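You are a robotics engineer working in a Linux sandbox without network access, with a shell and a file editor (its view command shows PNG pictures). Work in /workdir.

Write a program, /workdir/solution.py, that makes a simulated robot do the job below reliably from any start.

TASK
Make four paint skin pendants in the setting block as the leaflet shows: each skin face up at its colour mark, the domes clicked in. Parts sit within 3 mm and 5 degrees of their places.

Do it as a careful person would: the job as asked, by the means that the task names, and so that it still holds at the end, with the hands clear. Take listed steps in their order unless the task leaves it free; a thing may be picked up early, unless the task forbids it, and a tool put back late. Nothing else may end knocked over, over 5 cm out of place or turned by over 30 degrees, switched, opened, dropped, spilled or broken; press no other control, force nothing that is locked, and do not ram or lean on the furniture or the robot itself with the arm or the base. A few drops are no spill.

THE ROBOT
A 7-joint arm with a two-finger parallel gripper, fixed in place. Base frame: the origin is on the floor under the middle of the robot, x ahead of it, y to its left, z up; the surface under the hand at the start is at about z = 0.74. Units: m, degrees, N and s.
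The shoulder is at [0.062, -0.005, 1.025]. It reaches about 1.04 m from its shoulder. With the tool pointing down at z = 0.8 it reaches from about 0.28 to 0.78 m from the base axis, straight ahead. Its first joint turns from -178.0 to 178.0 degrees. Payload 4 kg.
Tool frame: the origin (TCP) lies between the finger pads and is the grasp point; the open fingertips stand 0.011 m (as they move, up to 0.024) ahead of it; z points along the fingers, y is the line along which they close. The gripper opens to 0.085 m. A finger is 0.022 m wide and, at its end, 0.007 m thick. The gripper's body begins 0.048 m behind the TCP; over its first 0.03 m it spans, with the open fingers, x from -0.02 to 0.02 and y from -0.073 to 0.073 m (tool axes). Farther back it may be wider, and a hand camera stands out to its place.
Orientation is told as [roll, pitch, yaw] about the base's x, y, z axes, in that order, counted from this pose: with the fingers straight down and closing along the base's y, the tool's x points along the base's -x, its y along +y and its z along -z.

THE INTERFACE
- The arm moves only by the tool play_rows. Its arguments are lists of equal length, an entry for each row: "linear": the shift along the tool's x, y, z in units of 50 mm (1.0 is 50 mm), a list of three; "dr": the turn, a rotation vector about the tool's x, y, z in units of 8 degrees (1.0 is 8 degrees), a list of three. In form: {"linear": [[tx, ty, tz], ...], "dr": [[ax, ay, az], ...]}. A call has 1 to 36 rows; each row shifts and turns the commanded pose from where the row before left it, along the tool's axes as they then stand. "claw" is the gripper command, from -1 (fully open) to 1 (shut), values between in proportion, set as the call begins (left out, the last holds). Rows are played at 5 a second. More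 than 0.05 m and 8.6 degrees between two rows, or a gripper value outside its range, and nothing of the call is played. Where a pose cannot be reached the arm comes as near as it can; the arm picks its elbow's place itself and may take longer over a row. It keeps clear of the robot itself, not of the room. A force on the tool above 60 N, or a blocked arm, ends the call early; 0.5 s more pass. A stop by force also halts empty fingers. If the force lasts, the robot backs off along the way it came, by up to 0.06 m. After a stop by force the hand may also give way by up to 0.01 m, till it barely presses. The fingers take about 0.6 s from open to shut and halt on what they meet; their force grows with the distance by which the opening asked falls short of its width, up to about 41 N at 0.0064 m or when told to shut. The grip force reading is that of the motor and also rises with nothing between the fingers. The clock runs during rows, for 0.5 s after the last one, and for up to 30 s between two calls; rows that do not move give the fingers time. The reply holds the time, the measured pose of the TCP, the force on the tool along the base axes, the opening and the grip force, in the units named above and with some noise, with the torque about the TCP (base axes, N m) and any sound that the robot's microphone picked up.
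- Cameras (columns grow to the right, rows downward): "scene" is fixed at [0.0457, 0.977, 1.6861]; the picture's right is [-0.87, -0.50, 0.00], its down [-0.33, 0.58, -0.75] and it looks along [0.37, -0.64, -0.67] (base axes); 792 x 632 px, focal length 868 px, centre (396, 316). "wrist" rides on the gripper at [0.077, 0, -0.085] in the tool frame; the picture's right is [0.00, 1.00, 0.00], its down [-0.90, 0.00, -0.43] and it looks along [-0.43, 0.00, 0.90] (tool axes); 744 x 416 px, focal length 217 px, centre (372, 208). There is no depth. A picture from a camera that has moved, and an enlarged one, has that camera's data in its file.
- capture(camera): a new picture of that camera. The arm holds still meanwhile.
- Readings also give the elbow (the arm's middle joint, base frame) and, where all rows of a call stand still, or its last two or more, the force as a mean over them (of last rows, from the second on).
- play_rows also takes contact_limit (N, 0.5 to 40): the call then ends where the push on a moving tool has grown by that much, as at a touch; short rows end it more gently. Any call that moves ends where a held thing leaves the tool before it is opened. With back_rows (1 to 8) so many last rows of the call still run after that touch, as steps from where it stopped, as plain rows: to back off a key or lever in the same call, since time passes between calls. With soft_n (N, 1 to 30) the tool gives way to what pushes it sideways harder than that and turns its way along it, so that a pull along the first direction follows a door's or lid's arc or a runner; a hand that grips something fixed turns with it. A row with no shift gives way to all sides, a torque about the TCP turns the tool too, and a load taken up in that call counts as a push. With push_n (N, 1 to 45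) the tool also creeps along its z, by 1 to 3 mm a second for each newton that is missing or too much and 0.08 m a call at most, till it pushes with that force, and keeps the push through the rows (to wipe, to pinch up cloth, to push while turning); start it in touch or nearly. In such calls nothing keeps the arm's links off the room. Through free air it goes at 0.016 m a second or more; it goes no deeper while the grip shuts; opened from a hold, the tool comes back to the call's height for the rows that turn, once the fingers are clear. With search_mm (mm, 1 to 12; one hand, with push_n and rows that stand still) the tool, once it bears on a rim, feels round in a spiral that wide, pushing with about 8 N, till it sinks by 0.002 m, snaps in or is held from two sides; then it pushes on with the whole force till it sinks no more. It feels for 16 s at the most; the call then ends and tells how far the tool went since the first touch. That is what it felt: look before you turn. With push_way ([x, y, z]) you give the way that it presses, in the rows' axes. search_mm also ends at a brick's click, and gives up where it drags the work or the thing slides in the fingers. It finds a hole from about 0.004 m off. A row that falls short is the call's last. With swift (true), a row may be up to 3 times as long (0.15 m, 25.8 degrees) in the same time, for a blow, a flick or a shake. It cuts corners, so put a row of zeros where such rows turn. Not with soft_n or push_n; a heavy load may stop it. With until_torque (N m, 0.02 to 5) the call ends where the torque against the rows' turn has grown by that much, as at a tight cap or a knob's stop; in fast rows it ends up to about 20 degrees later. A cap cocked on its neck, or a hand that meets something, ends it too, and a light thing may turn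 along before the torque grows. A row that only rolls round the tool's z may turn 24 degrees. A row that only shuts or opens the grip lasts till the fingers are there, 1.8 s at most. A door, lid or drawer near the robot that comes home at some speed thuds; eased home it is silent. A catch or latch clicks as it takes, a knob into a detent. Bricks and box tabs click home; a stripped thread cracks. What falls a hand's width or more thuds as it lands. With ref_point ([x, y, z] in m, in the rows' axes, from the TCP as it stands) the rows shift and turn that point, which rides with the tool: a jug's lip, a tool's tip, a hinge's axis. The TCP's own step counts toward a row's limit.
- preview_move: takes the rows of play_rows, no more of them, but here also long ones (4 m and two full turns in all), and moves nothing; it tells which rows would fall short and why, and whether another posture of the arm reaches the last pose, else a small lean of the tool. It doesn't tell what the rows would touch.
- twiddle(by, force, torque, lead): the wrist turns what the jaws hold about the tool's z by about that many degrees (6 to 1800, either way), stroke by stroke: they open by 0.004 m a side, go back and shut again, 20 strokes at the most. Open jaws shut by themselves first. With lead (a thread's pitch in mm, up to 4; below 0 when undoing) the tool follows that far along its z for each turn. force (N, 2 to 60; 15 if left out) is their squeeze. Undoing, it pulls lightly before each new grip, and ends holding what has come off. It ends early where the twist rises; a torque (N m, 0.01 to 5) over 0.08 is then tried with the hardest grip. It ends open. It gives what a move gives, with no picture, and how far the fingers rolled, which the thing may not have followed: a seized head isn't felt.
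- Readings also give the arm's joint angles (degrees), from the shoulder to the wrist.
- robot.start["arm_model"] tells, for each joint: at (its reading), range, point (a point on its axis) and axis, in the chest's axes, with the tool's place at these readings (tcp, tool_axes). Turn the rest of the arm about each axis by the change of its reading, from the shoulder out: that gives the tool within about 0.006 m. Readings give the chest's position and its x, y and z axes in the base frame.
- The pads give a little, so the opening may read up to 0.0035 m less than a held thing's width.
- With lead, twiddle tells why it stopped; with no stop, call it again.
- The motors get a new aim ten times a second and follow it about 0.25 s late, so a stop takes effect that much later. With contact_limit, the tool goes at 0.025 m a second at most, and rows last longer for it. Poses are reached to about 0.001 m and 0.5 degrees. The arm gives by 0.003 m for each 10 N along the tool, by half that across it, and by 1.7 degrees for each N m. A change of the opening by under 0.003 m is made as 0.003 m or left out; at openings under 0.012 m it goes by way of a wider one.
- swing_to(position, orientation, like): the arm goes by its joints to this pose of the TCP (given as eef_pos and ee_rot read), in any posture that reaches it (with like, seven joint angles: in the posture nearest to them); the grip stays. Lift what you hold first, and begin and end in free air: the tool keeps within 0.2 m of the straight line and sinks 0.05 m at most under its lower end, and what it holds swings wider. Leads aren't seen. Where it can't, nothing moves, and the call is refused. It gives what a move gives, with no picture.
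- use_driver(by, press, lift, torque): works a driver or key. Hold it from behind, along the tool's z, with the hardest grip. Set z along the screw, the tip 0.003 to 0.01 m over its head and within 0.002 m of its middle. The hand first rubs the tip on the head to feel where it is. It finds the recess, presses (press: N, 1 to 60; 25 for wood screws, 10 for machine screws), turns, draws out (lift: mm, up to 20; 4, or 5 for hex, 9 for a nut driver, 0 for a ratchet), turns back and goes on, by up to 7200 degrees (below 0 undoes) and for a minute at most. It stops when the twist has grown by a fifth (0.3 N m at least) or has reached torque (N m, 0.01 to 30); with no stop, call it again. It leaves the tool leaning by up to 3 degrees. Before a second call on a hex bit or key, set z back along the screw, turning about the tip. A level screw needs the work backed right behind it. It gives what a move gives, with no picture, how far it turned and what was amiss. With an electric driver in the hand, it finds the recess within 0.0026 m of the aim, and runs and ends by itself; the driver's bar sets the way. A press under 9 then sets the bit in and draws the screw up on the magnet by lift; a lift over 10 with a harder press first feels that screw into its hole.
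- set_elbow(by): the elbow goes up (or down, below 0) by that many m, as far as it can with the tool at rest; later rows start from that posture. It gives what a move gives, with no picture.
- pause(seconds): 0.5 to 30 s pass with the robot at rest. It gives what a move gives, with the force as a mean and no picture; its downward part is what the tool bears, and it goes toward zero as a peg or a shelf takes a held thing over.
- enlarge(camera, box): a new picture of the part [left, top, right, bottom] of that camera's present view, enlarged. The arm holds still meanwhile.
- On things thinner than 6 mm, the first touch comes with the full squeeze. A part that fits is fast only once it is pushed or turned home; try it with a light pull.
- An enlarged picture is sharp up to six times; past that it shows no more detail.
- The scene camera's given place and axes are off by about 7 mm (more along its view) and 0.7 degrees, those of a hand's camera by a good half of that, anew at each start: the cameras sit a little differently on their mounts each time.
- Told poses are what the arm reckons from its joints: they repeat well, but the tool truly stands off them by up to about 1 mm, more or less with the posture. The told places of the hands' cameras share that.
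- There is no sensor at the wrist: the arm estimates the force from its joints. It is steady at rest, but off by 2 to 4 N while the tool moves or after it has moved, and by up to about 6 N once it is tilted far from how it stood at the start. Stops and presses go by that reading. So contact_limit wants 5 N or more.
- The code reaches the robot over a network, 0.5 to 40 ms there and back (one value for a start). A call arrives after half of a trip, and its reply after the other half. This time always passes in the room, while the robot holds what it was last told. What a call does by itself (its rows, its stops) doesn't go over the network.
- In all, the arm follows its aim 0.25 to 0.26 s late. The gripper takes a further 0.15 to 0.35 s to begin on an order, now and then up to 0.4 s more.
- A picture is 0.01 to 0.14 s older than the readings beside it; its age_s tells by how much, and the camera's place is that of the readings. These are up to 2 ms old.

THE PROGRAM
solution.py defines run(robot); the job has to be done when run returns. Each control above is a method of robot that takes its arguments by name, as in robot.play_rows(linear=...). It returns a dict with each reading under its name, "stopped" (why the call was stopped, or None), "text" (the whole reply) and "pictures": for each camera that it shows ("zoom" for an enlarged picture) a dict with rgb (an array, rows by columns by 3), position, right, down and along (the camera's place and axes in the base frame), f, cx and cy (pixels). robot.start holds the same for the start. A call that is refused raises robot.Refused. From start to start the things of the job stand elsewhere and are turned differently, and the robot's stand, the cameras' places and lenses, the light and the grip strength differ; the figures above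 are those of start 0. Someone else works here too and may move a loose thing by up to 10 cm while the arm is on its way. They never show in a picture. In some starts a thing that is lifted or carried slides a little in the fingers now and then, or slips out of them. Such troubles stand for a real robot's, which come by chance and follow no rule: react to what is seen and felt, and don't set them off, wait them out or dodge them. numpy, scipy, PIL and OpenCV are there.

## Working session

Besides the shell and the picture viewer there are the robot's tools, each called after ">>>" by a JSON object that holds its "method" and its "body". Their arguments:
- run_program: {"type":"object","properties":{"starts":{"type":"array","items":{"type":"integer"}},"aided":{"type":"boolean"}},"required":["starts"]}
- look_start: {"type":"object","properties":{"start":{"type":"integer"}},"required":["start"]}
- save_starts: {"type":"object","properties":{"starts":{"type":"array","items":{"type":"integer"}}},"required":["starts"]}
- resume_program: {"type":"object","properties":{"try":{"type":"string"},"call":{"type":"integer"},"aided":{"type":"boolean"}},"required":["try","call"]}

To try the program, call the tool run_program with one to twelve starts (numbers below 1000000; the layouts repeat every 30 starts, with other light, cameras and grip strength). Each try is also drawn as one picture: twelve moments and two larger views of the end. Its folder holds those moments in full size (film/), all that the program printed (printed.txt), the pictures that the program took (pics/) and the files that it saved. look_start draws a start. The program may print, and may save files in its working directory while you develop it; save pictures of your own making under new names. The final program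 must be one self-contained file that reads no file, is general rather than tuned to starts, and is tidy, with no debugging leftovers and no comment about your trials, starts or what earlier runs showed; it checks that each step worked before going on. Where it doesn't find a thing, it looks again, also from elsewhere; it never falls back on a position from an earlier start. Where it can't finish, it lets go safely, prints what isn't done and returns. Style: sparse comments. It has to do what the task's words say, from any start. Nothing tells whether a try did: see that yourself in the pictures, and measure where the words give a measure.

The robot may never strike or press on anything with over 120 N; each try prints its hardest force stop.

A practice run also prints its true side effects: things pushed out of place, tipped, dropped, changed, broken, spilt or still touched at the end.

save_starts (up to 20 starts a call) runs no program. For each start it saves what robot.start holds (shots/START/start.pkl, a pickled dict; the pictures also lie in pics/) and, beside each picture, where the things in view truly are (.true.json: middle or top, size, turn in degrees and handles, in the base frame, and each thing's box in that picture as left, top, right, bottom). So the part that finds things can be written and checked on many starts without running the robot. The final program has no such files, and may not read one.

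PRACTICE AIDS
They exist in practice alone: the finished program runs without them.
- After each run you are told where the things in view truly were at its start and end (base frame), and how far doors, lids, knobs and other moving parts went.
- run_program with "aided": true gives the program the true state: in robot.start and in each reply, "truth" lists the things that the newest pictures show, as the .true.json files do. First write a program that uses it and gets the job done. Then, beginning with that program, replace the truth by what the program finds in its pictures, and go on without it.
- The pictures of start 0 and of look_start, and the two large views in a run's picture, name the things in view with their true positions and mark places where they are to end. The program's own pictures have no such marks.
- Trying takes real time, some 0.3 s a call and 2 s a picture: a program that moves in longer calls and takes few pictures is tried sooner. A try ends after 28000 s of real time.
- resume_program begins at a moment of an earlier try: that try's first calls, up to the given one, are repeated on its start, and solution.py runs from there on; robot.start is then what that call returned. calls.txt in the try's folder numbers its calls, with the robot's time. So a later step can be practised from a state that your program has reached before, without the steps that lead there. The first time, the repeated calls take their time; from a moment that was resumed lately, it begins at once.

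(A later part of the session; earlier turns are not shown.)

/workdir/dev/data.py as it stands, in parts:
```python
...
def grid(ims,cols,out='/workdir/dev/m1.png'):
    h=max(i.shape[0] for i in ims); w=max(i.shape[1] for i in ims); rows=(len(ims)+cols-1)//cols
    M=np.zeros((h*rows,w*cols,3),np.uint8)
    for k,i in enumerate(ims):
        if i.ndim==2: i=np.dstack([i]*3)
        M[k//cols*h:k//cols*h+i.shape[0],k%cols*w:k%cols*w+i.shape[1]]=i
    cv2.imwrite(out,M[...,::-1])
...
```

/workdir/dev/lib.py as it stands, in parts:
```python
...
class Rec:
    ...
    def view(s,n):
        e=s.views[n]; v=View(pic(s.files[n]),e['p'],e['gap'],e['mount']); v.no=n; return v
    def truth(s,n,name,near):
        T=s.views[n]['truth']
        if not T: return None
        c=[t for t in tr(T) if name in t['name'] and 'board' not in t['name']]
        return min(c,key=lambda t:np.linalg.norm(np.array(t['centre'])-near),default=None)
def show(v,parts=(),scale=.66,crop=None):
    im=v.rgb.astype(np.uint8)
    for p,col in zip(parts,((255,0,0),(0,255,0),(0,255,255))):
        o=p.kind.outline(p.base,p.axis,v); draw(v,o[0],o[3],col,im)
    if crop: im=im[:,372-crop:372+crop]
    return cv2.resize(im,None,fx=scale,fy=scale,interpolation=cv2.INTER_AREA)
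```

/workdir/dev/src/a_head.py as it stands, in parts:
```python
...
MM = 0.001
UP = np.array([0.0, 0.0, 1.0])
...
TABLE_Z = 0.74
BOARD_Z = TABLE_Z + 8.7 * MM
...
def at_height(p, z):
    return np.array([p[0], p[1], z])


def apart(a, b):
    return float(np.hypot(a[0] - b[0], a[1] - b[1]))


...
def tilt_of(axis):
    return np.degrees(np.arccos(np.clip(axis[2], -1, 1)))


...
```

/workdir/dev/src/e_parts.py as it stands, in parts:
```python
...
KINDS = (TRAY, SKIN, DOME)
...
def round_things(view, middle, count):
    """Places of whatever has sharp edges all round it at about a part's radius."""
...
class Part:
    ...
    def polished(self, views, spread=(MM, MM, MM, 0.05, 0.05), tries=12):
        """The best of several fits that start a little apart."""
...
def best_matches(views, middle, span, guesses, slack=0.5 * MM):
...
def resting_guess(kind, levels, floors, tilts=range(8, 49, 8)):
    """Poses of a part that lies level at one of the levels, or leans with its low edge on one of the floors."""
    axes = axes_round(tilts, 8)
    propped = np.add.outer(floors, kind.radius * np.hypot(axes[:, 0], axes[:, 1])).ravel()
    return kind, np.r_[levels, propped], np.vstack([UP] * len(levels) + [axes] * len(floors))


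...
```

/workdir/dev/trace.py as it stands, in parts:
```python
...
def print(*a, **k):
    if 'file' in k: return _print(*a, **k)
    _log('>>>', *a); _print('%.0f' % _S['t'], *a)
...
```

```bash
cd /workdir/dev; cat trace.py lib.py summ.py build.sh ed.py; ls ../runs | tail -30; ls ../runs/020*
```

```text
# ---- development tracing
import time as _time, functools as _ft, pickle as _pk, traceback as _tb
np.set_printoptions(precision=1, suppress=True, linewidth=200)
_S = dict(t=0.0, n=0, truth=None, rec=[], views={})
_F = open('trace.txt', 'w')
def _d(p):
    if p is None: return 'None'
    return '%s %s tilt %.1f sc %.2f sh %.2f %s' % (p.kind.name, p.base * 1e3, tilt_of(p.axis), p.score, p.share,
        ('ptr %.1f' % heading(p.pointer)) if p.pointer is not None else ('hue %.0f %.2f' % (np.angle(p.colour, deg=True), abs(p.colour)) if p.kind is SKIN else ''))
def _pd(p): return p and dict(kind=p.kind.name, base=p.base, axis=p.axis, pointer=p.pointer, score=p.score, share=p.share, colour=p.colour)
def _log(*a): print('%6.1f #%d' % (_S['t'], _S['n']), *a, file=_F, flush=True)
_print = print
def print(*a, **k):
    if 'file' in k: return _print(*a, **k)
    _log('>>>', *a); _print('%.0f' % _S['t'], *a)
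def _wrap(cls, name, after):
    f = getattr(cls, name)
    @_ft.wraps(f)
    def g(self, *a, **k):
        r = f(self, *a, **k); m = after(self, r, *a, **k)
        if m is not None: _log(name, m)
        return r
    setattr(cls, name, g)
_LIMIT = 2200
class _Stop(BaseException): pass
class _Robot:
    def __init__(s, r): s.r = r; s.start = r.start; s.Refused = r.Refused
    def __getattr__(s, n):
        f = getattr(s.r, n)
        def g(**k):
            o = f(**k); _S['n'] += 1; _S['t'] = o.get('clock', _S['t'])
            if _S['n'] > _LIMIT: raise _Stop()
            if o.get('truth'): _S['truth'] = o['truth']
            t = o['text']
            if o.get('stopped') or 'heard' in t or 'out of reach' in t:
                st = (o.get('stopped') or '')
                _log('   !', st[:18] if 'changed by as much' in st else st[:200], [l[:110] for l in t.split('\n') if 'heard' in l or 'out of reach' in l] or '', np.array(o['eef_pos']) * 1e3, o['contact_force'], o['finger_gap'])
            return o
        return g
def _view(s, r, picture, tool_pos, gap, mount):
    s.no = _S['n']; _S['views'][s.no] = dict(p=tool_pos, gap=gap, mount=mount, truth=_S['truth'], t=_S['t'])
_wrap(View, '__init__', _view)
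_locate = locate
def locate(part, views, span, rises=(0,), axes=None):
    r = _locate(part, views, span, rises, axes)
    who = _tb.extract_stack(limit=2)[0].name
    _S['rec'].append(dict(who=who, part=_pd(part), views=[v.no for v in views], span=span, rises=rises, axes=axes, result=_pd(r)))
    _log('  ' + who, _d(r), 'd', (r.base - part.base) * 1e3, 'dt %.1f' % np.degrees(np.arccos(min(1, r.axis @ part.axis))))
    return r
def _ident(s, r, spot, *a):
    _S['rec'].append(dict(who='identify', spot=spot, n=_S['n'], result=_pd(r)))
    return '%s -> %s' % (spot[:2] * 1e3, _d(r))
_wrap(Eyes, 'identify', _ident)
_wrap(Bench, 'find_block', lambda s, r: s.block_pose() * (1e3, 1e3, 1e3, 1))
_wrap(Bench, 'calibrate', lambda s, r: '%s %s %s hues %s' % (s.eyes.mount[:3] * 1e3, np.degrees(s.eyes.mount[3:]), s.block_pose() * (1e3, 1e3, 1e3, 1), np.angle(s.hues, deg=True)))
def _survey(s, r):
    im = s.map.rgb.copy(); im[s.free < .5] = im[s.free < .5] * .6 + (100, 0, 0); im[np.abs(s.map.points @ s.arm.fence[0] - s.arm.fence[1]) < .002] = (0, 255, 255); _S["fence"] = s.arm.fence
    for b in s.boards: im[np.abs(b.outside(s.map.points)) < .0012] = (0, 255, 0)
    for p in s.spots: im[np.abs(np.linalg.norm((s.map.points - p)[..., :2], axis=2) - .024) < .001] = (255, 255, 0)
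    cv2.imwrite('map.png', np.clip(im[..., ::-1], 0, 255).astype(np.uint8))
    return '%d spots, boards %s' % (len(s.spots), [(b.size * 1e3).round().tolist() for b in s.boards])
_wrap(Bench, 'survey', _survey)
_wrap(Bench, 'look_for', lambda s, r, way: '%d parts %d spots' % (len(s.parts), len(s.spots)))
_wrap(Bench, 'free_place', lambda s, r, *a: r * 1e3)
_wrap(Hand, 'plan_grip', lambda s, r, part, *a: '%s lean %.0f slant %.0f spin %.0f h %.1f' % (part.kind.name, tilt_of(-r[1][:, 2]), np.degrees(np.arccos(min(1, -r[1][:, 2] @ part.axis))), s.arm.spin_of(*r), 1e3 * (r[0] + tip_ahead(2 * part.kind.radius) * r[1][:, 2] - part.base) @ part.axis))
_wrap(Hand, 'check_held', lambda s, r: 'base %s axis %s gap %.1f %s' % (s.held.base * 1e3, np.degrees(s.held.axis[:2]), s.arm.gap * 1e3, '' if s.held.pointer is None else 'ptr %.1f' % heading(s.held.pointer)))
_let_go = Hand.let_go
def _lg(s, *a):
    if s.held: _log('let_go at', s.in_world().base * 1e3, 'spin %.0f lean %.1f' % (s.arm.spin_of(s.arm.pos, s.arm.rot), tilt_of(-s.arm.rot[:, 2])))
    return _let_go(s, *a)
Hand.let_go = _lg
_wrap(Bench, 'see_block', lambda s, r, i, *a: '%s nest %d %s yaw %.1f' % (r, i, s.nest(i) * 1e3, s.block.yaw))
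_wrap(Job, 'review', lambda s, r, i: 'loop %s' % (None if r[0].pointer is None else '%.1f' % wrap(heading(r[0].pointer) - heading(s.bench.loop_way()))))
_bm = best_matches
def _askew(s, r, kind, tray, views):
    _S['rec'].append(dict(who='askew', kind=kind.name, tray=_pd(tray), views=[v.no for v in views], result=_pd(r)))
    return _d(r)
_wrap(Job, 'askew', _askew)
_wrap(Job, 'drag', lambda s, r, *a: '')
_wrap(Job, 'straighten', lambda s, r, *a: '')
_plan = Arm.plan; _S['path'] = []
def _pl(s, poses, step):
    lin, dr = _plan(s, poses, step); p, rot = s.aim, s.aim_rot
    for l, d in zip(lin, dr):
        p = p + rot @ l * 0.05; rot = rot @ turn(np.radians(d) * 8); _S['path'].append(np.r_[_S['n'], p, rot.ravel()])
    return lin, dr
Arm.plan = _pl
_wrap(Job, 'bring', lambda s, r, *a: 'seat %s' % (r * 1e3))
_rest = Arm.rest
def _r(s):
    if not s.rested:
        a, ar = s.aim, s.aim_rot; _rest(s)
        _S['err'].append(np.r_[_S['n'], (s.pos - a) * 1e3, Rotation.from_matrix(s.rot @ ar.T).as_rotvec(degrees=True)])
Arm.rest = _r; _S['err'] = []
_wrap(Job, 'take_step', lambda s, r, i: '=========== %d %s' % (i, s.stage))
_work = Job.work
def _w(s):
    try: _work(s)
    except Exception: _log(_tb.format_exc()); raise
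Job.work = _w
_run = run
def run(robot):
    t = _time.time()
    try: _run(_Robot(robot))
    except _Stop: print('CALL LIMIT')
    finally:
        _pk.dump(dict(rec=_S['rec'], views=_S['views'], err=_S['err'], path=_S['path'], fence=_S.get('fence')), open('rec.pkl', 'wb'))
        print('end, %d calls, real %.0f s' % (_S['n'], _time.time() - t))
import sys; sys.path.insert(0,'/workdir/dev')
from data import *
import pickle,time
for _f in sorted(glob.glob('/workdir/dev/src/*.py')): exec(compile(open(_f).read(),_f,'exec'))
np.set_printoptions(linewidth=200,suppress=True,precision=2)
def mkview(e,mount=np.zeros(6)): return View(pic(e),np.array(e['p']),e['gap'],mount)
def tr(T): return T['things'] if isinstance(T,dict) else T
RUNS=sorted(glob.glob('/workdir/runs/01[01]_*'))
def draw(v,uv,w=None,col=(255,0,0),im=None):
    im=v.rgb.astype(np.uint8) if im is None else im
    for i,p in enumerate(uv):
        if w is None or w[i]>0: cv2.circle(im,tuple(np.round((p-.5)*8).astype(int).tolist()),8,col,-1,cv2.LINE_AA,3)
    return im
KN={k.name:k for k in KINDS}
def P_(d):
    if d is None: return None
    p=Part(KN[d['kind']],d['base'].copy(),d['axis'].copy(),d['score']); p.pointer=d['pointer']; p.share=d['share']; p.colour=d['colour']; return p
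class Rec:
    def __init__(s,run):
        s.run=run if run.startswith('/') else '/workdir/runs/'+run
        d=pickle.load(open(s.run+'/rec.pkl','rb')); s.rec=d['rec']; s.views=d['views']; s.files=picfiles(s.run)
    def view(s,n):
        e=s.views[n]; v=View(pic(s.files[n]),e['p'],e['gap'],e['mount']); v.no=n; return v
    def truth(s,n,name,near):
        T=s.views[n]['truth']
        if not T: return None
        c=[t for t in tr(T) if name in t['name'] and 'board' not in t['name']]
        return min(c,key=lambda t:np.linalg.norm(np.array(t['centre'])-near),default=None)
def show(v,parts=(),scale=.66,crop=None):
    im=v.rgb.astype(np.uint8)
    for p,col in zip(parts,((255,0,0),(0,255,0),(0,255,255))):
        o=p.kind.outline(p.base,p.axis,v); draw(v,o[0],o[3],col,im)
    if crop: im=im[:,372-crop:372+crop]
    return cv2.resize(im,None,fx=scale,fy=scale,interpolation=cv2.INTER_AREA)
from lib import *
import sys,re
def summ(run):
    L=open(run+'/trace.txt').read().split('\n'); out=[]
    R=Rec(run); n=lambda k: sum(k in l for l in L)
    ch=[e for e in R.rec if e['who']=='check_held']
    sl=[]
    for a,b in zip(ch[::2],ch[1::2]):
        pa,pb=P_(a['result']),P_(b['result'])
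        ch_=np.linalg.norm(pb.base-a['part']['base'])/.02+.6*np.linalg.norm(pb.axis-a['part']['axis'])
        if pb.merit()>(1.15+ch_)*pa.merit() and ch_>.13 or not pa.is_there():
            rot=R.view(a['views'][0]).tool_rot
            sl.append('#%d %s %.2f/%.2f d%s t%.0f'%(a['views'][0],pa.kind.name,pa.merit(),pb.merit(),np.round((pb.base-a['part']['base'])@rot*1e3,1),np.degrees(np.arccos(min(1,pb.axis@a['part']['axis'])))))
    ids=[e for e in R.rec if e['who']=='identify']
    lo=lambda who,k: min([(round(float(e['result']['score']),2),round(e['result']['share'],2)) for e in R.rec if e['who']==who and e['result']],key=lambda x:x[k],default=(0,0))[k]
    loops=[float(l.split()[-1]) if 'None' not in l else 999 for l in L if 'review loop' in l]
    touches=[];c=0
    for l in L:
        if 'bring seat' in l: c=0 if c<0 else c
        if '! stopped in row' in l: c+=1
        if 'let_go' in l and c>1: touches.append(l.split()[1]+'x%d'%c)
        if 'let_go' in l or 'take_step' in l: c=0
    E=np.array(pickle.load(open(run+'/rec.pkl','rb'))['err'])
    print(run.split('/')[-1],'picks',n('plan_grip'),'aside',n('free_place'),'ident %d (%d none)'%(len(ids),sum(e['result'] is None for e in ids)),'min id %.2f %.2f pick %.2f %.2f bring %.2f %.2f rev %.2f %.2f'%tuple(lo(w,k) for w in('identify','pick','bring','review') for k in (0,1)),
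          'loop %.1f'%max(map(abs,loops),default=0),'snaps',n('snap'),'err %.1f'%np.abs(E[:,1:4]).max(),'retouch',touches, 'askew',sum('askew' in l and 'None' not in l for l in L), 'noblock',n('see_block False'))
    D=pickle.load(open(run+'/rec.pkl','rb')); seen={}
    for v in R.views.values():
        for t in tr(v['truth'] or []):
            if not any(k in t['name'] for k in ('dome','disc')) and t['name']!='pendant tray': seen.setdefault(t['name'],[]).append(t)
    moved={k:round(max(np.linalg.norm(np.array(t['centre'])-ts[0]['centre']) for t in ts)*1e3) for k,ts in seen.items()}
    line='    moved %s'%{k:m for k,m in moved.items() if m>1}
    if 'pendant leaflet' in seen and D.get('path'):
        t=seen['pendant leaflet'][0]; nrm=towards(t['yaw']+90.); foot=np.array(t['centre'])-.0965*nrm
        Pth=np.array(D['path']); C=Pth[:,None,1:4]+np.einsum('nij,kj->nki',Pth[:,4:].reshape(-1,3,3),np.vstack([HAND_CORNERS,[(0,.05,.02),(0,-.05,.02)]]))
        a,b,h=(C-foot)@nrm,np.abs((C-foot)@np.cross(UP,nrm)),C[...,2]-TABLE_Z
        d=np.maximum(np.maximum((.51*h-a)*.89,b-.21),h-.265); k=d.min(1).argmin()
        line+=' leaflet clear %.0f @%d fence err %.0f mm %.0f deg'%(d.min()*1e3,Pth[k,0],(D['fence'][1]-foot@D['fence'][0])*1e3,wrap(heading(D['fence'][0])-heading(nrm)))
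    print(line,[l.split('survey')[1] for l in L if ' survey ' in l])
    for s in sl: print('    ',s)
    for l in L:
        if '>>>' in l and 'end,' not in l or 'reach' in l or 'force' in l or 'thud' in l or 'straighten' in l or 'drag' in l: print('    ',l[:150])
for pat in sys.argv[1:]:
    for run in sorted(glob.glob('/workdir/runs/'+pat+'*')): summ(run)
#!/bin/sh
cd /workdir/dev; cat src/*.py $@ > /workdir/solution.py; python -m pyflakes /workdir/solution.py 2>/dev/null; python -c "import ast;ast.parse(open('/workdir/solution.py').read())"; wc -l /workdir/solution.py
def sub(fn,a,b,cnt=1):
    s=open(fn).read(); assert a in s,(fn,a); open(fn,'w').write(s.replace(a,b,cnt))
def span(fn,a,b,new):
    s=open(fn).read(); i=s.index(a); j=len(s) if b is None else s.index(b,i+1); open(fn,'w').write(s[:i]+new+s[j:])
011_start50
011_start53
011_start54
011_start57
012_start0
013_start0
013_start38
013_start53
014_start38
015_start0
015_start38
016_start38
017_start0
018_start0
019_start61
019_start62
019_start63
019_start64
019_start65
019_start66
020_start67
020_start68
020_start69
020_start70
020_start71
020_start72
020_start73
020_start74
020_start75
020_start76
../runs/020_start67:
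calls.txt
film
film.png
map.png
pics
printed.txt
rec.pkl
solution.py
trace.txt

../runs/020_start68:
calls.txt
film
film.png
map.png
pics
printed.txt
rec.pkl
solution.py
trace.txt

../runs/020_start69:
calls.txt
film
film.png
map.png
pics
printed.txt
rec.pkl
solution.py
trace.txt

../runs/020_start70:
calls.txt
film
film.png
map.png
pics
printed.txt
rec.pkl
solution.py
trace.txt

../runs/020_start71:
calls.txt
film
film.png
map.png
pics
printed.txt
rec.pkl
solution.py
trace.txt

../runs/020_start72:
calls.txt
film
film.png
map.png
pics
printed.txt
rec.pkl
solution.py
trace.txt

../runs/020_start73:
calls.txt
film
film.png
map.png
pics
printed.txt
rec.pkl
solution.py
trace.txt

../runs/020_start74:
calls.txt
film
film.png
map.png
pics
printed.txt
rec.pkl
solution.py
trace.txt

../runs/020_start75:
calls.txt
film
film.png
map.png
pics
printed.txt
rec.pkl
solution.py
trace.txt

../runs/020_start76:
calls.txt
film
film.png
map.png
pics
printed.txt
rec.pkl
solution.py
trace.txt
```

```bash
cd /workdir/dev; t(){ awk -v A=$2 -v B=$3 '{n=substr($2,2)+0; if(n>=A&&n<=B) print}' ../runs/$1/trace.txt | cut -c1-170; }; t 020_start68 470 700
```

```text
 504.4 #470   bring tray [638.4 123.7 764.3] tilt 0.0 sc 0.75 sh 0.89  d [-0.  0. -0.] dt 0.0
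 504.4 #471   check_held skin [602.1 106.4 803.1] tilt 0.2 sc 0.60 sh 0.86 hue 143 0.23 d [-0.1 -0.1 -0.2] dt 0.2
 504.4 #471   check_held skin [601.8 106.2 802.6] tilt 1.9 sc 0.62 sh 0.97 hue 143 0.23 d [-0.5 -0.3 -0.7] dt 1.9
 504.4 #471 check_held base [-0.   0.1 22.5] axis [ 0.7 -0.2] gap 28.8 
 504.4 #471 bring seat [638.4 123.7 767.5]
 510.3 #473    ! stopped in row 18:  [638.7 123.  797.8] [-2.4, -0.6, 0.7] 0.0288
 514.2 #476    ! stopped in row 8:   [638.2 123.8 797.7] [-2.0, -1.1, 1.7] 0.0288
 515.2 #477 let_go at [638.5 123.9 775.2] spin 13 lean 0.8
 521.2 #483 see_block True nest 3 [638.6 123.8 764.4] yaw -64.3
 527.5 #492   review tray [638.8 123.9 764.2] tilt 0.1 sc 0.75 sh 0.90  d [ 0.2  0.1 -0.2] dt 0.1
 527.5 #492 review loop 0.2
 527.5 #492 askew None
 527.5 #492 take_step =========== 3 [2, 2, 2, 2]
 527.5 #492 plan_grip dome lean 0 slant 0 spin -1 h 3.4
 532.7 #496   grip dome [ 564.  -125.7  748.7] tilt 0.1 sc 0.80 sh 0.94  d [-0.   0.1  0. ] dt 0.1
 539.4 #502   check_held dome [ 563.9 -125.6  797.9] tilt 0.3 sc 0.67 sh 0.94  d [-0.1  0.1 -0.1] dt 0.2
 539.4 #502   check_held dome [ 564.2 -125.7  798.5] tilt 0.2 sc 0.67 sh 0.90  d [ 0.2 -0.1  0.5] dt 0.2
 539.4 #502 check_held base [-0.  -0.  27.3] axis [-0.3  0.5] gap 30.2 
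 541.6 #503    ! stopped in row 7: the held thing left the tool; the commanded pose is now the measured one  [534.   75.5 825.7] [-0.8, -0.6, -0.3] 0.0274
 541.6 #503 >>> Pendant 1, dome: a dome slipped from the fingers.
 556.0 #519 identify [564.7  73. ] -> skin [567.1  72.7 745. ] tilt 5.6 sc 0.57 sh 0.79 hue 33 0.17
 556.0 #519 look_for 4 parts 0 spots
 556.0 #519 take_step =========== 0 [2, 2, 2, 2]
 556.0 #519 plan_grip dome lean 0 slant 0 spin 147 h 3.4
 564.4 #523   grip dome [ 666.5 -126.2  748.8] tilt 0.1 sc 0.73 sh 0.94  d [ 1.  -0.7  0.1] dt 0.1
 570.7 #529   check_held dome [ 666.6 -125.9  798.6] tilt 0.1 sc 0.59 sh 0.97  d [-0.2  0.2  0.1] dt 0.1
 570.7 #529   check_held dome [ 666.3 -125.6  799.2] tilt 0.3 sc 0.61 sh 0.89  d [-0.4  0.5  0.6] dt 0.4
 570.7 #529 check_held base [-0.1  0.  26.6] axis [0.2 0.1] gap 29.9 
 575.9 #532 see_block True nest 0 [563.4 280.8 764.4] yaw -64.4
 575.9 #533   bring tray [564.5 280.8 764.4] tilt 0.1 sc 0.74 sh 0.88  d [1.1 0.  0. ] dt 0.1
 575.9 #534   check_held dome [601.7 276.5 798.6] tilt 0.1 sc 0.53 sh 0.85  d [-1.3  0.1 -0.1] dt 0.2
 575.9 #534   check_held dome [602.6 276.5 797.1] tilt 0.1 sc 0.60 sh 0.91  d [-0.5  0.1 -1.7] dt 0.2
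 575.9 #534 check_held base [ 1.2 -0.  26.7] axis [0.1 0.1] gap 29.9 
 575.9 #534 bring seat [564.5 280.8 770.4]
 581.7 #536    ! stopped in row 20:  [565.1 280.7 799.6] [-0.1, -1.2, 1.9] 0.0299
 585.5 #539    ! stopped in row 8:   [565.5 280.6 799.9] [-1.7, 0.4, 1.0] 0.0299
 588.8 #543 see_block True nest 0 [563.4 280.6 764.3] yaw -64.4
 588.8 #544   bring tray [564.6 280.4 764.4] tilt 0.1 sc 0.75 sh 0.90  d [ 1.2 -0.3  0.2] dt 0.1
 588.8 #545   check_held dome [603.6 277.3 798.2] tilt 0.1 sc 0.52 sh 0.82  d [ 0.2  0.  -0.2] dt 0.1
 588.8 #545   check_held dome [605.  277.2 795.6] tilt 0.3 sc 0.59 sh 0.86  d [ 1.5 -0.1 -2.8] dt 0.2
 588.8 #545 check_held base [ 1.1  0.  26.9] axis [ 0.1 -0. ] gap 29.9 
 588.8 #545 bring seat [564.6 280.4 770.4]
 595.1 #547    ! stopped in row 20:  [565.1 280.3 799.5] [-1.9, 0.2, 3.9] 0.0299
 599.3 #550    ! stopped in row 10:  [565.2 280.  799.4] [-0.7, -0.5, 0.8] 0.0299
 602.9 #553    ! stopped in row 7:   [566.6 280.5 801.9] [-1.0, 0.7, 0.9] 0.0299
 603.9 #554 >>> Pendant 1, dome: the dome does not go in.
 603.9 #554 free_place [567.2 386.  748.7]
 609.5 #556    ! stopped in row 15:  [568.5 385.4 777.7] [0.7, 0.1, 2.5] 0.0299
 609.5 #556 let_go at [567.4 385.5 750.8] spin 138 lean 0.0
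 623.2 #568 identify [567.2 386. ] -> dome [567.7 385.3 749. ] tilt 0.3 sc 0.73 sh 0.96 
 623.2 #568 take_step =========== 0 [2, 2, 2, 2]
 623.2 #568 plan_grip dome lean 0 slant 0 spin -68 h 3.4
 629.5 #572   grip dome [567.2 386.2 748.8] tilt 0.1 sc 0.76 sh 1.00  d [-0.5  1.   0.1] dt 0.1
 636.2 #578   check_held dome [567.5 386.3 798.1] tilt 0.1 sc 0.60 sh 0.88  d [ 0.2 -0.2  0. ] dt 0.0
 636.2 #578   check_held dome [565.1 389.5 794.5] tilt 4.9 sc 0.63 sh 0.76  d [-2.1  3.  -3.6] dt 4.9
 636.2 #578 check_held base [ 0.2  0.1 27.2] axis [-0.  -0.2] gap 29.9 
 640.4 #581 see_block True nest 0 [563.  280.6 764.1] yaw -64.4
 640.4 #582   bring tray [563.9 280.3 764.1] tilt 0.0 sc 0.74 sh 0.88  d [ 0.9 -0.3  0. ] dt 0.0
 640.4 #583   check_held dome [527.6 263.3 797.9] tilt 0.3 sc 0.57 sh 0.89  d [-0.  0.  0.] dt 0.0
 640.4 #583   check_held dome [527.  263.5 797.3] tilt 4.5 sc 0.64 sh 0.80  d [-0.5  0.3 -0.6] dt 4.8
 640.4 #583 check_held base [ 0.2  0.  27.2] axis [-0.  -0.2] gap 29.9 
 640.4 #583 bring seat [563.9 280.3 770.1]
 646.8 #585    ! stopped in row 22:  [563.9 280.3 798. ] [-1.1, -0.2, 2.2] 0.0299
 647.8 #586 let_go at [564.2 280.3 770.8] spin -4 lean 0.2
 650.0 #588 take_step =========== 0 [3, 2, 2, 2]
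 656.8 #592    ! stopped in row 14:  [562.9 280.8 807.9] [-2.2, -1.4, 2.0] 0.0
 661.0 #598    !  ['heard: snap'] [562.7 281.2 806.5] [-7.9, -4.2, 20.3] 0.0
 663.0 #600 take_step =========== 0 [4, 2, 2, 2]
 663.0 #600 plan_grip dome lean 4 slant 40 spin 23 h 0.6
 668.9 #604   grip dome [ 679.9 -177.6  747.9] tilt 35.8 sc 0.81 sh 0.98  d [ 0.4 -0.2  0.1] dt 0.0
 675.6 #610   check_held dome [ 652.3 -170.5  798.2] tilt 35.8 sc 0.82 sh 0.93  d [-0.3 -0.1  0. ] dt 0.0
 675.6 #610   check_held dome [ 653.9 -170.2  798.7] tilt 21.1 sc 0.82 sh 1.00  d [1.4 0.2 0.5] dt 14.8
 675.6 #610 check_held base [ 1.7  0.  26.6] axis [37.   0.1] gap 29.9 
 675.6 #610 free_place [ 615.2 -142.   748.7]
 681.1 #612    ! stopped in row 11:  [ 599.  -149.8  774.5] [-1.4, 0.5, 2.3] 0.0299
 681.1 #612 let_go at [ 615.6 -141.9  755.2] spin 41 lean 40.0
 693.4 #624 identify [ 615.2 -142. ] -> dome [ 614.  -141.3  749. ] tilt 0.3 sc 0.76 sh 0.96 
 693.4 #624 plan_grip dome lean 0 slant 0 spin -1 h 3.4
 698.9 #628   grip dome [ 614.  -141.1  748.8] tilt 0.0 sc 0.79 sh 0.93  d [-0.   0.2  0.1] dt 0.0
 705.4 #634   check_held dome [ 613.6 -140.4  798.6] tilt 0.0 sc 0.63 sh 0.99  d [ 0.2 -0.1  0. ] dt 0.0
 705.4 #634   check_held dome [ 607.3 -139.6  794. ] tilt 42.9 sc 0.66 sh 0.76  d [-6.1  0.8 -4.6] dt 42.9
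 705.4 #634 check_held base [-0.2  0.  26.9] axis [-0.2  0.1] gap 29.9 
 709.8 #637 see_block True nest 1 [588.2 228.4 764.2] yaw -64.4
 709.8 #638   bring tray [588.8 229.2 764.2] tilt 0.0 sc 0.74 sh 0.96  d [ 0.6  0.8 -0. ] dt 0.0
 709.8 #639   check_held dome [551.3 211.2 798.6] tilt 0.0 sc 0.56 sh 0.94  d [ 0. -0.  0.] dt 0.0
 709.8 #639   check_held dome [548.8 210.5 795.6] tilt 2.1 sc 0.62 sh 0.79  d [-2.5 -0.7 -3. ] dt 2.1
 709.8 #639 check_held base [-0.2  0.  26.9] axis [-0.2  0.1] gap 29.9 
 709.8 #639 bring seat [588.8 229.2 770.2]
 716.0 #641    ! stopped in row 21:  [589.1 229.2 797.6] [-0.3, -2.5, 3.4] 0.0299
 717.0 #642 let_go at [589.  229.  770.7] spin 2 lean 0.2
 719.4 #644 take_step =========== 1 [4, 3, 2, 2]
 726.3 #648    ! stopped in row 15:  [588.6 228.3 808. ] [-1.4, -0.9, 3.2] 0.0
 730.5 #654    !  ['heard: snap'] [588.6 228.2 806.7] [-4.7, -2.3, 21.1] 0.0
 732.5 #656 take_step =========== 1 [4, 4, 2, 2]
 732.5 #656 plan_grip dome lean 16 slant 32 spin -36 h 6.0
 738.4 #660   grip dome [ 630.3 -211.9  747.1] tilt 31.4 sc 0.80 sh 0.92  d [ 0.4  0.1 -0. ] dt 0.0
 744.5 #666   check_held dome [ 627.8 -212.4  799.1] tilt 31.4 sc 0.90 sh 0.93  d [-0.3  0.3 -0. ] dt 0.0
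 744.5 #666   check_held dome [ 627.  -212.1  800.5] tilt 41.7 sc 0.91 sh 1.00  d [-1.1  0.6  1.4] dt 12.6
 744.5 #666 check_held base [-7.1  0.  26.1] axis [30.2  0.2] gap 30.2 
 744.5 #666 free_place [ 583.2 -190.   748.7]
 752.1 #668    ! stopped in row 16:  [ 575.7 -193.7  775.4] [-2.0, 0.4, 2.0] 0.0302
 752.1 #668 let_go at [ 582.7 -190.5  749.5] spin 46 lean 31.8
 764.5 #680 identify [ 583.2 -190. ] -> dome [ 582.3 -189.3  749.4] tilt 0.4 sc 0.76 sh 0.97 
 764.5 #680 plan_grip dome lean 0 slant 0 spin -3 h 3.4
 769.8 #684   grip dome [ 582.3 -189.1  748.8] tilt 0.0 sc 0.77 sh 0.96  d [-0.   0.1  0.1] dt 0.0
 776.4 #690   check_held dome [ 581.7 -188.8  798.1] tilt 0.2 sc 0.64 sh 0.87  d [-0.   0.  -0.2] dt 0.2
 776.4 #690   check_held dome [ 576.5 -186.9  792.6] tilt 30.9 sc 0.65 sh 0.71  d [-5.2  2.  -5.6] dt 30.9
 776.4 #690 check_held base [-0.6 -0.  27. ] axis [-0.3  0.2] gap 30.2 
 781.0 #693 see_block True nest 2 [613.6 176.1 764.2] yaw -64.4
 781.0 #694   bring tray [614.6 176.4 764.2] tilt 0.0 sc 0.76 sh 0.86  d [ 1.   0.3 -0. ] dt 0.0
 781.0 #695   check_held dome [577.1 159.3 798.2] tilt 0.2 sc 0.57 sh 0.87  d [ 0. -0.  0.] dt 0.0
 781.0 #695   check_held dome [573.1 158.7 792.8] tilt 4.7 sc 0.64 sh 0.74  d [-4.  -0.6 -5.4] dt 4.5
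 781.0 #695 check_held base [-0.6 -0.  27. ] axis [-0.2  0.2] gap 30.2 
 781.0 #695 bring seat [614.6 176.4 770.2]
 787.4 #697    ! stopped in row 22:  [615.4 176.3 797.9] [-2.5, -0.5, 1.8] 0.0299
 788.4 #698 let_go at [614.9 176.2 770.9] spin 7 lean 0.0
 790.8 #700 take_step =========== 2 [4, 4, 3, 2]
```

View /workdir/runs/020_start68/film.png

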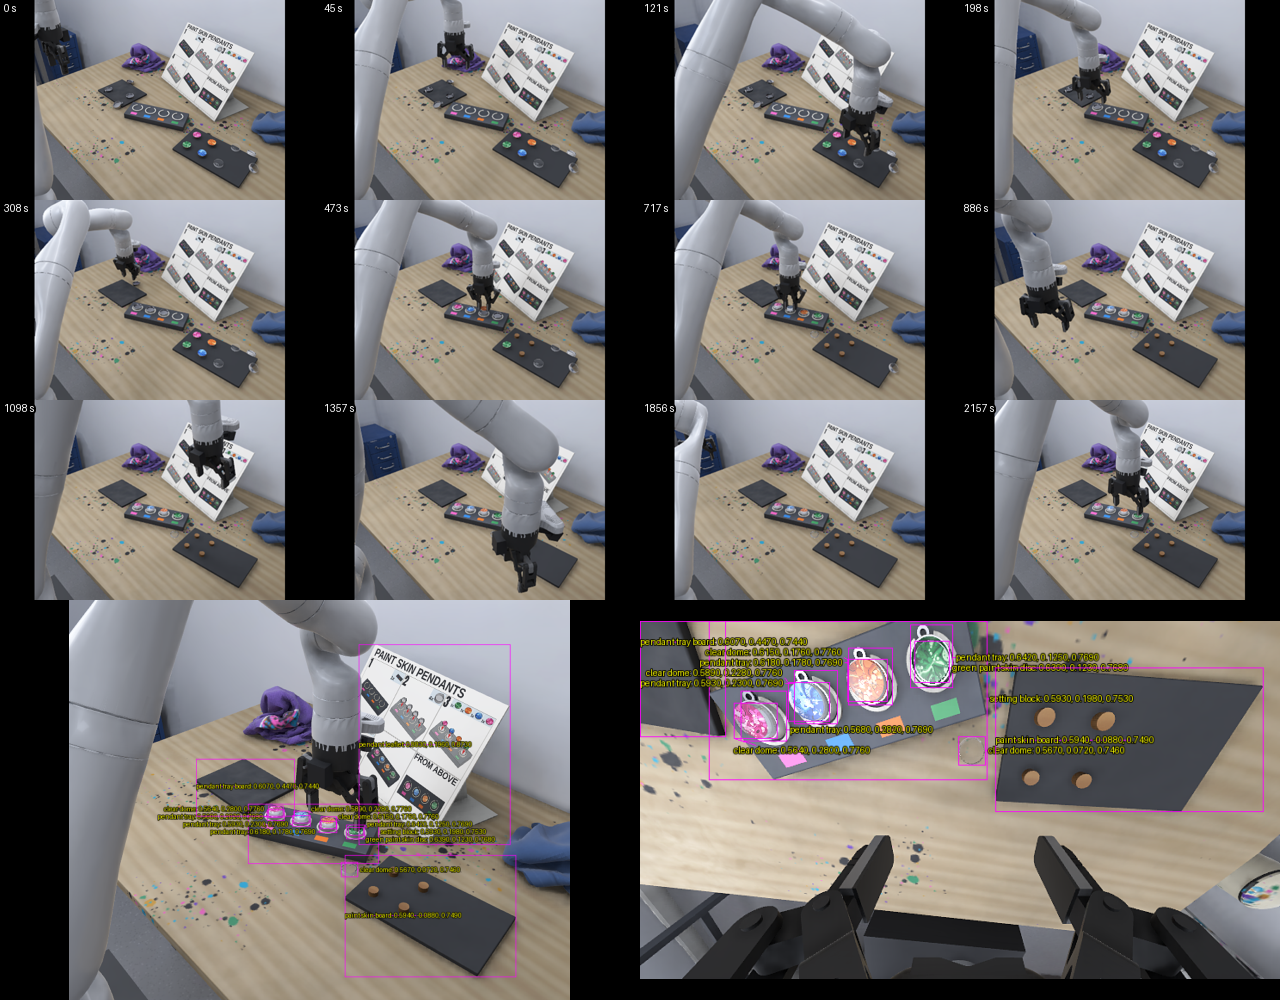

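```bash
cd /workdir/dev; grep -n "identify \[56" ../runs/020_start68/trace.txt | cut -c1-150; cat > t1.py <<'E'
from lib import *
R=Rec('020_start68')
ids=[e for e in R.rec if e['who']=='identify' and apart(e['spot'],[.567,.072])<.015]
ims=[]
for e in ids[:2]:
    ns=[n for n in sorted(R.views) if n<=e['n']][-3:]
    views=[R.view(n) for n in ns]
    print(R.truth(ns[0],'dome',np.array([.567,.072,.745])))
    spot=at_height(e['spot'],BOARD_Z); floors=np.array([TABLE_Z,BOARD_Z])
    found=[p for p in round_things(views[0], spot + 8 * MM * UP, 160) if apart(p, spot) < 18 * MM]
    middle=min(found,key=lambda p:apart(p,spot))
    levels, fl = np.arange(min(floors), spot[2] + 14 * MM, 2.9 * MM), np.r_[floors, min(floors) + 3 * MM]
    parts = best_matches(views, middle, 12 * MM, [resting_guess(kind, levels, fl) for kind in KINDS])
    pol=[p.polished(views) for p in parts]
    for p in pol: print(p.kind.name,p.base*1e3,tilt_of(p.axis),p.score,p.share)
    ims+=[show(v,[],.8,260) for v in views]+[show(v,pol[1:],.8,260) for v in views]
grid(ims,3)
E
python t1.py
```

```text
46: 255.2 #243 identify [567.7 498.5] -> tray [567.3 499.2 749.3] tilt 0.3 sc 0.78 sh 0.95 ptr 167.5
175: 556.0 #519 identify [564.7  73. ] -> skin [567.1  72.7 745. ] tilt 5.6 sc 0.57 sh 0.79 hue 33 0.17
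204: 623.2 #568 identify [567.2 386. ] -> dome [567.7 385.3 749. ] tilt 0.3 sc 0.73 sh 0.96 
279:1170.2 #998 identify [567.1  72.7] -> skin [566.5  72.4 743.8] tilt 7.8 sc 0.59 sh 0.78 hue 33 0.17
292:1622.7 #1331 identify [566.5  72.4] -> skin [566.5  73.3 745.4] tilt 8.7 sc 0.58 sh 0.74 hue 33 0.17
{'name': 'clear dome', 'centre': [0.567, 0.072, 0.746], 'size': [0.03, 0.03, 0.013], 'yaw': -15.0, 'tilt': 180, 'foot_top_z': [0.74, 0.753]}
tray [564.43  71.79 739.63] 3.1576901948345335 0.27624092 0.5166666666666667
skin [567.05  72.75 745.01] 5.599769888471858 0.57011193 0.7866666666666666
dome [566.44  73.01 737.97] 4.921036646300144 0.5033722 0.7232142857142857
{'name': 'clear dome', 'centre': [0.567, 0.072, 0.746], 'size': [0.03, 0.03, 0.013], 'yaw': -15.0, 'tilt': 180, 'foot_top_z': [0.74, 0.753]}
tray [563.53  73.15 740.53] 5.35569153503295 0.28608423 0.5472222222222223
skin [566.53  72.43 743.81] 7.755932400092318 0.58915794 0.7824267782426778
dome [566.77  72.78 738.61] 3.106931482376693 0.50904757 0.683982683982684
```

View /workdir/dev/m1.png

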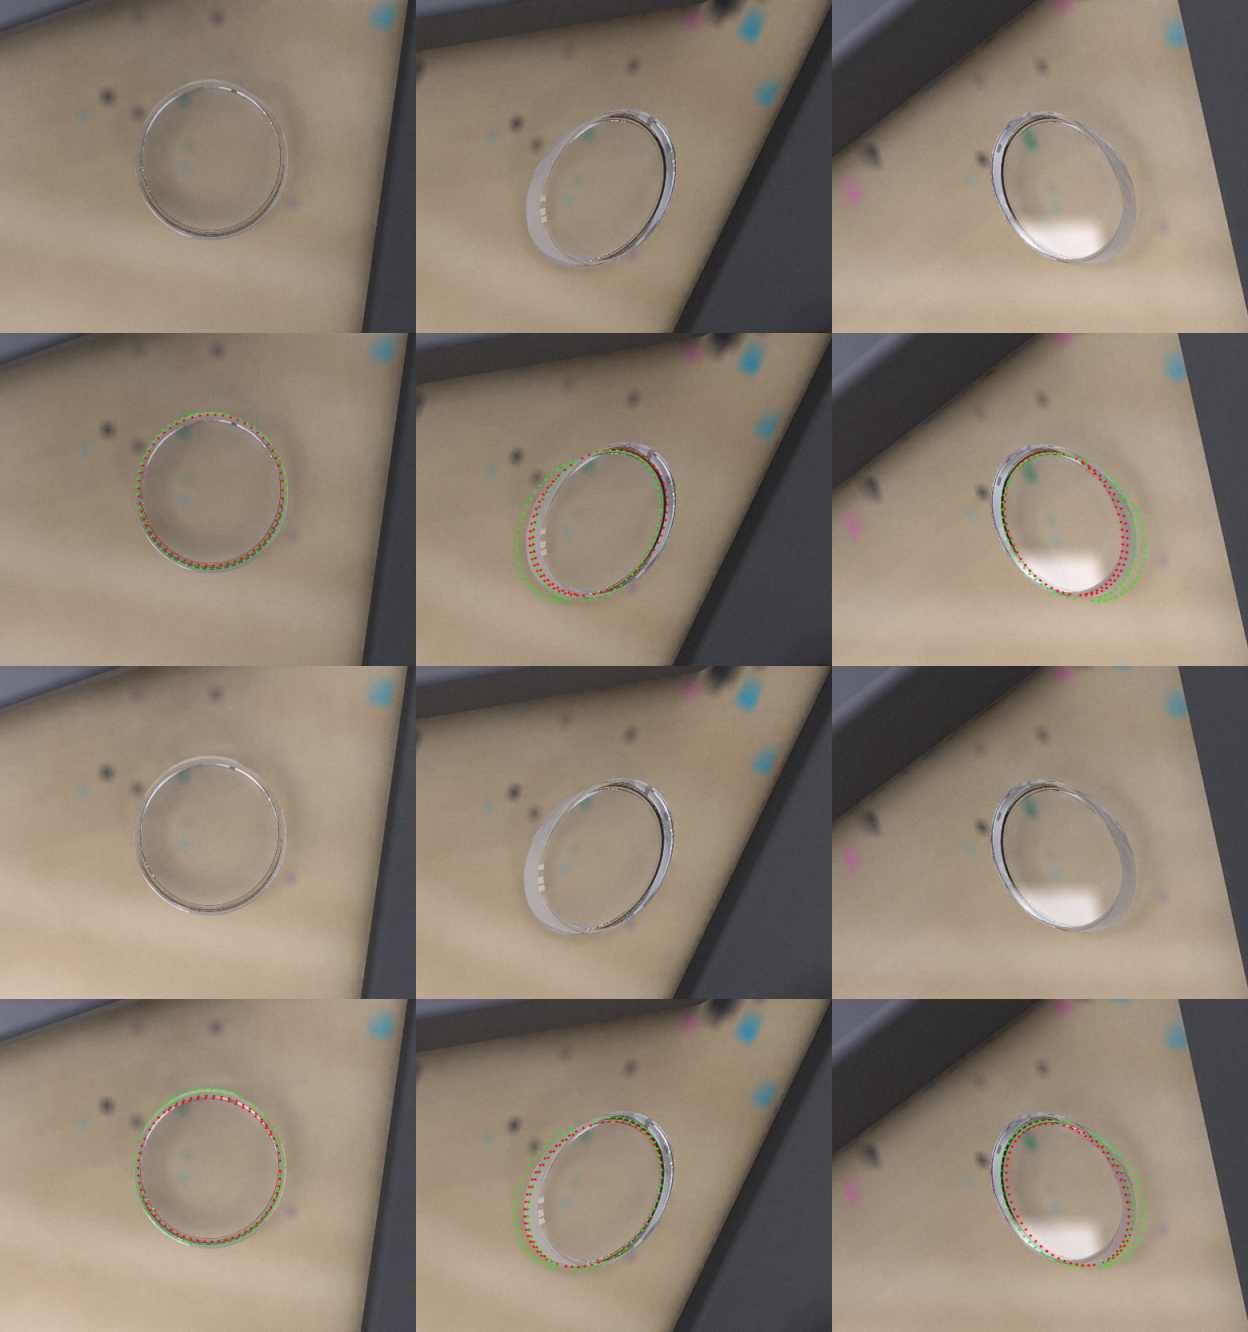

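```bash
cd /workdir/dev; t(){ awk -v A=$2 -v B=$3 '{n=substr($2,2)+0; if(n>=A&&n<=B) print}' ../runs/$1/trace.txt | cut -c1-170; }; grep -n ">>>" ../runs/020_start72/trace.txt | cut -c1-120; t 020_start72 660 760
```

```text
72: 325.9 #298 >>> Pendant 4, tray: a tray slipped from the fingers.
191: 645.4 #562 >>> Pendant 4, skin: no square grip on a skin.
264: 830.7 #715 >>> Pendant 2, click: the dome is not in its tray.
289: 900.4 #774 >>> Pendant 2, dome: the dome does not go in.
317: 959.5 #823 >>> Pendant 2, dome: the dome does not go in.
345:1019.1 #872 >>> Pendant 2, dome: the dome does not go in.
373:1079.8 #921 >>> Pendant 2, dome: the dome does not go in.
401:1138.4 #970 >>> Pendant 2, dome: the dome does not go in.
429:1196.6 #1019 >>> Pendant 2, dome: the dome does not go in.
457:1254.6 #1068 >>> Pendant 2, dome: the dome does not go in.
485:1315.4 #1117 >>> Pendant 2, dome: the dome does not go in.
513:1377.6 #1166 >>> Pendant 2, dome: the dome does not go in.
541:1436.1 #1215 >>> Pendant 2, dome: the dome does not go in.
593:1568.0 #1330 >>> Not done: pendant 2 lacks dome, click, last look
594:1568.0 #1330 >>> end, 1330 calls, real 766 s
 766.2 #660    ! stopped in row 22:  [676.8 218.2 798.5] [0.2, 0.4, 0.7] 0.0303
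 767.2 #661 let_go at [677.1 218.  771. ] spin -57 lean 0.5
 769.6 #663 take_step =========== 0 [3, 2, 2, 2]
 776.8 #667    ! stopped in row 15:  [676.4 216.5 807.4] [0.1, 0.2, 1.2] 0.0
 781.9 #674    !  ['heard: snap'] [677.2 216.7 805.8] [-7.3, -2.9, 20.1] 0.0
 784.1 #676 take_step =========== 0 [4, 2, 2, 2]
 784.1 #676 plan_grip dome lean 0 slant 0 spin -1 h 3.4
 789.4 #680   grip dome [ 654.3 -156.9  748.7] tilt 0.1 sc 0.76 sh 0.93  d [0.3 0.2 0. ] dt 0.1
 796.2 #686   check_held dome [ 655.  -157.1  798. ] tilt 0.1 sc 0.62 sh 0.86  d [ 0.1 -0.   0. ] dt 0.0
 796.2 #686   check_held dome [ 650.8 -154.9  793.3] tilt 28.2 sc 0.66 sh 0.62  d [-4.1  2.1 -4.8] dt 28.3
 796.2 #686 check_held base [ 0.5 -0.  27.4] axis [-0.2  0.2] gap 30.0 
 800.9 #689 see_block True nest 1 [641.5 170.9 763.7] yaw -127.6
 800.9 #690   bring tray [641.7 170.9 763.7] tilt 0.1 sc 0.72 sh 0.95  d [ 0.2 -0.1 -0. ] dt 0.1
 800.9 #691   check_held dome [610.  195.5 797.6] tilt 0.2 sc 0.54 sh 0.87  d [-0.  0.  0.] dt 0.1
 800.9 #691   check_held dome [608.1 196.5 793.9] tilt 1.6 sc 0.61 sh 0.81  d [-1.9  1.  -3.7] dt 1.5
 800.9 #691 check_held base [ 0.5 -0.  27.3] axis [-0.1  0.2] gap 30.0 
 800.9 #691 bring seat [641.7 170.9 769.7]
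 807.5 #693    ! stopped in row 21:  [641.7 171.4 797.9] [-1.4, -0.6, 0.2] 0.03
 808.5 #694 let_go at [642.1 171.1 770.6] spin -54 lean 0.0
 811.0 #696 take_step =========== 1 [4, 3, 2, 2]
 824.3 #706 see_block True nest 1 [641.4 171.1 763.8] yaw -127.6
 830.7 #715   review tray [641.7 170.6 763.9] tilt 0.1 sc 0.66 sh 0.72  d [ 0.3 -0.5  0.1] dt 0.1
 830.7 #715 review loop -0.3
 830.7 #715 askew None
 830.7 #715 >>> Pendant 2, click: the dome is not in its tray.
 859.8 #739 look_for 2 parts 0 spots
 859.8 #739 take_step =========== 1 [4, 2, 2, 2]
 859.8 #739 plan_grip dome lean 0 slant 0 spin -1 h 3.4
 864.9 #743   grip dome [ 613.9 -221.3  748.7] tilt 0.1 sc 0.78 sh 0.99  d [0.4 0.  0. ] dt 0.1
 871.5 #749   check_held dome [ 614.1 -220.8  798.2] tilt 0.1 sc 0.61 sh 0.87  d [ 0.1 -0.  -0.2] dt 0.2
 871.5 #749   check_held dome [ 609.8 -218.2  792.8] tilt 27.5 sc 0.64 sh 0.75  d [-4.2  2.6 -5.6] dt 27.6
 871.5 #749 check_held base [ 0.2 -0.  27.5] axis [0.2 0.1] gap 30.3 
 876.8 #752 see_block True nest 1 [641.5 171.1 763.6] yaw -127.6
 876.8 #753   bring tray [641.6 171.  763.6] tilt 0.0 sc 0.75 sh 0.87  d [ 0.1 -0.1  0. ] dt 0.0
 876.8 #754   check_held dome [609.5 195.4 797.9] tilt 0.2 sc 0.55 sh 0.97  d [0. 0. 0.] dt 0.1
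 876.8 #754   check_held dome [607.7 196.9 795.4] tilt 0.6 sc 0.61 sh 0.78  d [-1.7  1.5 -2.5] dt 0.5
 876.8 #754 check_held base [ 0.2 -0.  27.5] axis [0.2 0.1] gap 30.3 
 876.8 #754 bring seat [641.6 171.  769.6]
 880.9 #756    ! stopped in row 10:  [641.8 171.2 810.6] [1.2, -0.2, 1.3] 0.0303
 884.4 #759    ! stopped in row 6:   [642.7 171.4 810.7] [0.9, -0.7, 1.5] 0.0303
```

```bash
cd /workdir/dev; for r in 71 72; do grep -n "calibrate" ../runs/020_start$r/trace.txt | cut -c1-200; grep -B22 "no square" ../runs/020_start$r/trace.txt | cut -c1-170 | head -24; done
```

```text
2:  23.2 #23 calibrate [-1.8  0.1  5.7] [-0.3 -0.2  0. ] [ 414.5 -426.6  763.9  -39.5] hues [ -36.1 -148.3   25.6  132.3]
 421.2 #380 free_place [ 313.6 -586.3  757.4]
 428.0 #382    ! stopped in row 18:  [ 313.2 -586.1  779.1] [-0.3, 0.4, -0.3] 0.0289
 428.0 #382 let_go at [ 312.9 -586.3  757.3] spin -63 lean 0.3
 440.2 #394 identify [ 313.6 -586.3] -> skin [ 312.7 -586.1  757.6] tilt 0.4 sc 0.51 sh 0.97 hue -29 0.45
 440.2 #394 plan_grip skin lean 0 slant 0 spin -1 h -2.0
 445.4 #398   grip skin [ 312.7 -586.   757.6] tilt 0.1 sc 0.65 sh 0.98 hue -29 0.45 d [0.1 0.1 0.1] dt 0.1
 452.1 #404   check_held skin [ 312.8 -586.4  803.7] tilt 0.1 sc 0.64 sh 0.97 hue -29 0.45 d [ 0.1 -0.2  0. ] dt 0.1
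 452.1 #404   check_held skin [ 312.9 -586.5  803.9] tilt 0.6 sc 0.64 sh 0.95 hue -29 0.45 d [ 0.2 -0.3  0.2] dt 0.6
 452.1 #404 check_held base [ 0.  -0.1 21.5] axis [ 0.1 -0.1] gap 28.5 
 452.1 #404 free_place [ 312.7 -586.1  757.6]
 458.9 #406    ! stopped in row 17:  [ 312.9 -586.5  779.2] [-0.1, 0.7, -0.1] 0.0285
 458.9 #406 let_go at [ 312.9 -586.5  757.7] spin -63 lean 0.2
 471.3 #418 identify [ 312.7 -586.1] -> skin [ 312.6 -586.3  757.4] tilt 0.5 sc 0.54 sh 0.98 hue -29 0.45
 471.3 #418 plan_grip skin lean 0 slant 0 spin -1 h -2.0
 476.7 #422   grip skin [ 312.5 -586.3  757.5] tilt 0.1 sc 0.66 sh 1.00 hue -29 0.45 d [-0.  0.  0.] dt 0.1
 483.2 #428   check_held skin [ 312.9 -586.   803.4] tilt 0.1 sc 0.67 sh 0.92 hue -29 0.45 d [ 0. -0.  0.] dt 0.1
 483.2 #428   check_held skin [ 313.1 -586.2  803.7] tilt 0.8 sc 0.67 sh 0.97 hue -29 0.45 d [ 0.1 -0.2  0.4] dt 0.8
 483.2 #428 check_held base [ 0.1  0.  21.8] axis [0.1 0.1] gap 28.9 
 483.2 #428 free_place [ 312.7 -586.1  757.6]
 490.7 #430    ! stopped in row 18:  [ 312.4 -586.9  779.3] [-1.0, 0.7, 0.3] 0.0289
 490.7 #430 let_go at [ 312.2 -587.   757.5] spin -63 lean 0.2
 503.1 #442 identify [ 312.7 -586.1] -> skin [ 311.8 -586.6  757.4] tilt 0.5 sc 0.52 sh 0.98 hue -29 0.45
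 503.1 #442 >>> Pendant 1, skin: no square grip on a skin.
--
2:  18.1 #17 calibrate [ 5.1  2.3 -6.4] [-0.  -0.3 -0. ] [ 618.1  152.5  764.3 -127.6] hues [ -36.7 -147.6   22.2  138. ]
 568.8 #500 free_place [622.9 -35.5 757.7]
 574.8 #502    ! stopped in row 17:  [623.1 -36.3 779.1] [-0.7, 1.5, 1.0] 0.0288
 574.8 #502 let_go at [623.1 -36.1 757.5] spin -34 lean 0.4
 586.2 #514 identify [622.9 -35.5] -> skin [623.1 -36.  757.9] tilt 0.3 sc 0.46 sh 0.94 hue 135 0.38
 586.2 #514 plan_grip skin lean 0 slant 0 spin 3 h -2.0
 591.3 #518   grip skin [623.3 -36.1 757.9] tilt 0.0 sc 0.55 sh 0.98 hue 135 0.38 d [ 0.2 -0.1  0. ] dt 0.0
 598.1 #524   check_held skin [623.3 -36.  803.8] tilt 0.0 sc 0.60 sh 0.77 hue 135 0.38 d [-0.2  0.   0. ] dt 0.0
 598.1 #524   check_held skin [622.7 -36.1 802.8] tilt 2.3 sc 0.60 sh 0.96 hue 135 0.38 d [-0.8 -0.  -1. ] dt 2.3
 598.1 #524 check_held base [-1.1  0.  22.8] axis [ 0.8 -2.1] gap 28.8 
 598.1 #524 free_place [623.1 -36.  757.9]
 604.5 #526    ! stopped in row 17:  [623.  -37.6 779.5] [-0.2, 0.1, -0.5] 0.0288
 604.5 #526 let_go at [622.9 -36.5 756.7] spin -34 lean 2.4
 616.0 #538 identify [623.1 -36. ] -> skin [623.4 -37.3 757.6] tilt 0.3 sc 0.45 sh 0.97 hue 135 0.38
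 616.0 #538 plan_grip skin lean 0 slant 0 spin 3 h -2.0
 621.5 #542   grip skin [623.4 -37.3 757.7] tilt 0.2 sc 0.59 sh 0.95 hue 135 0.38 d [-0.  -0.   0.2] dt 0.2
 628.1 #548   check_held skin [623.4 -37.2 803.5] tilt 0.7 sc 0.60 sh 0.88 hue 135 0.38 d [ 0.2  0.  -0.1] dt 0.5
 628.1 #548   check_held skin [623.3 -37.2 803.3] tilt 1.4 sc 0.64 sh 0.98 hue 135 0.38 d [ 0.   0.  -0.3] dt 1.1
 628.1 #548 check_held base [-0.2 -0.  21. ] axis [1.2 0.5] gap 29.1 
 628.1 #548 free_place [623.4 -37.3 757.6]
 634.2 #550    ! stopped in row 17:  [623.5 -37.1 778.4] [0.0, 0.6, 0.8] 0.0291
 634.2 #550 let_go at [623.5 -37.4 757.4] spin -34 lean 1.3
 645.4 #562 identify [623.4 -37.3] -> skin [623.6 -37.8 757.8] tilt 0.5 sc 0.46 sh 0.92 hue 135 0.38
 645.4 #562 >>> Pendant 4, skin: no square grip on a skin.
```

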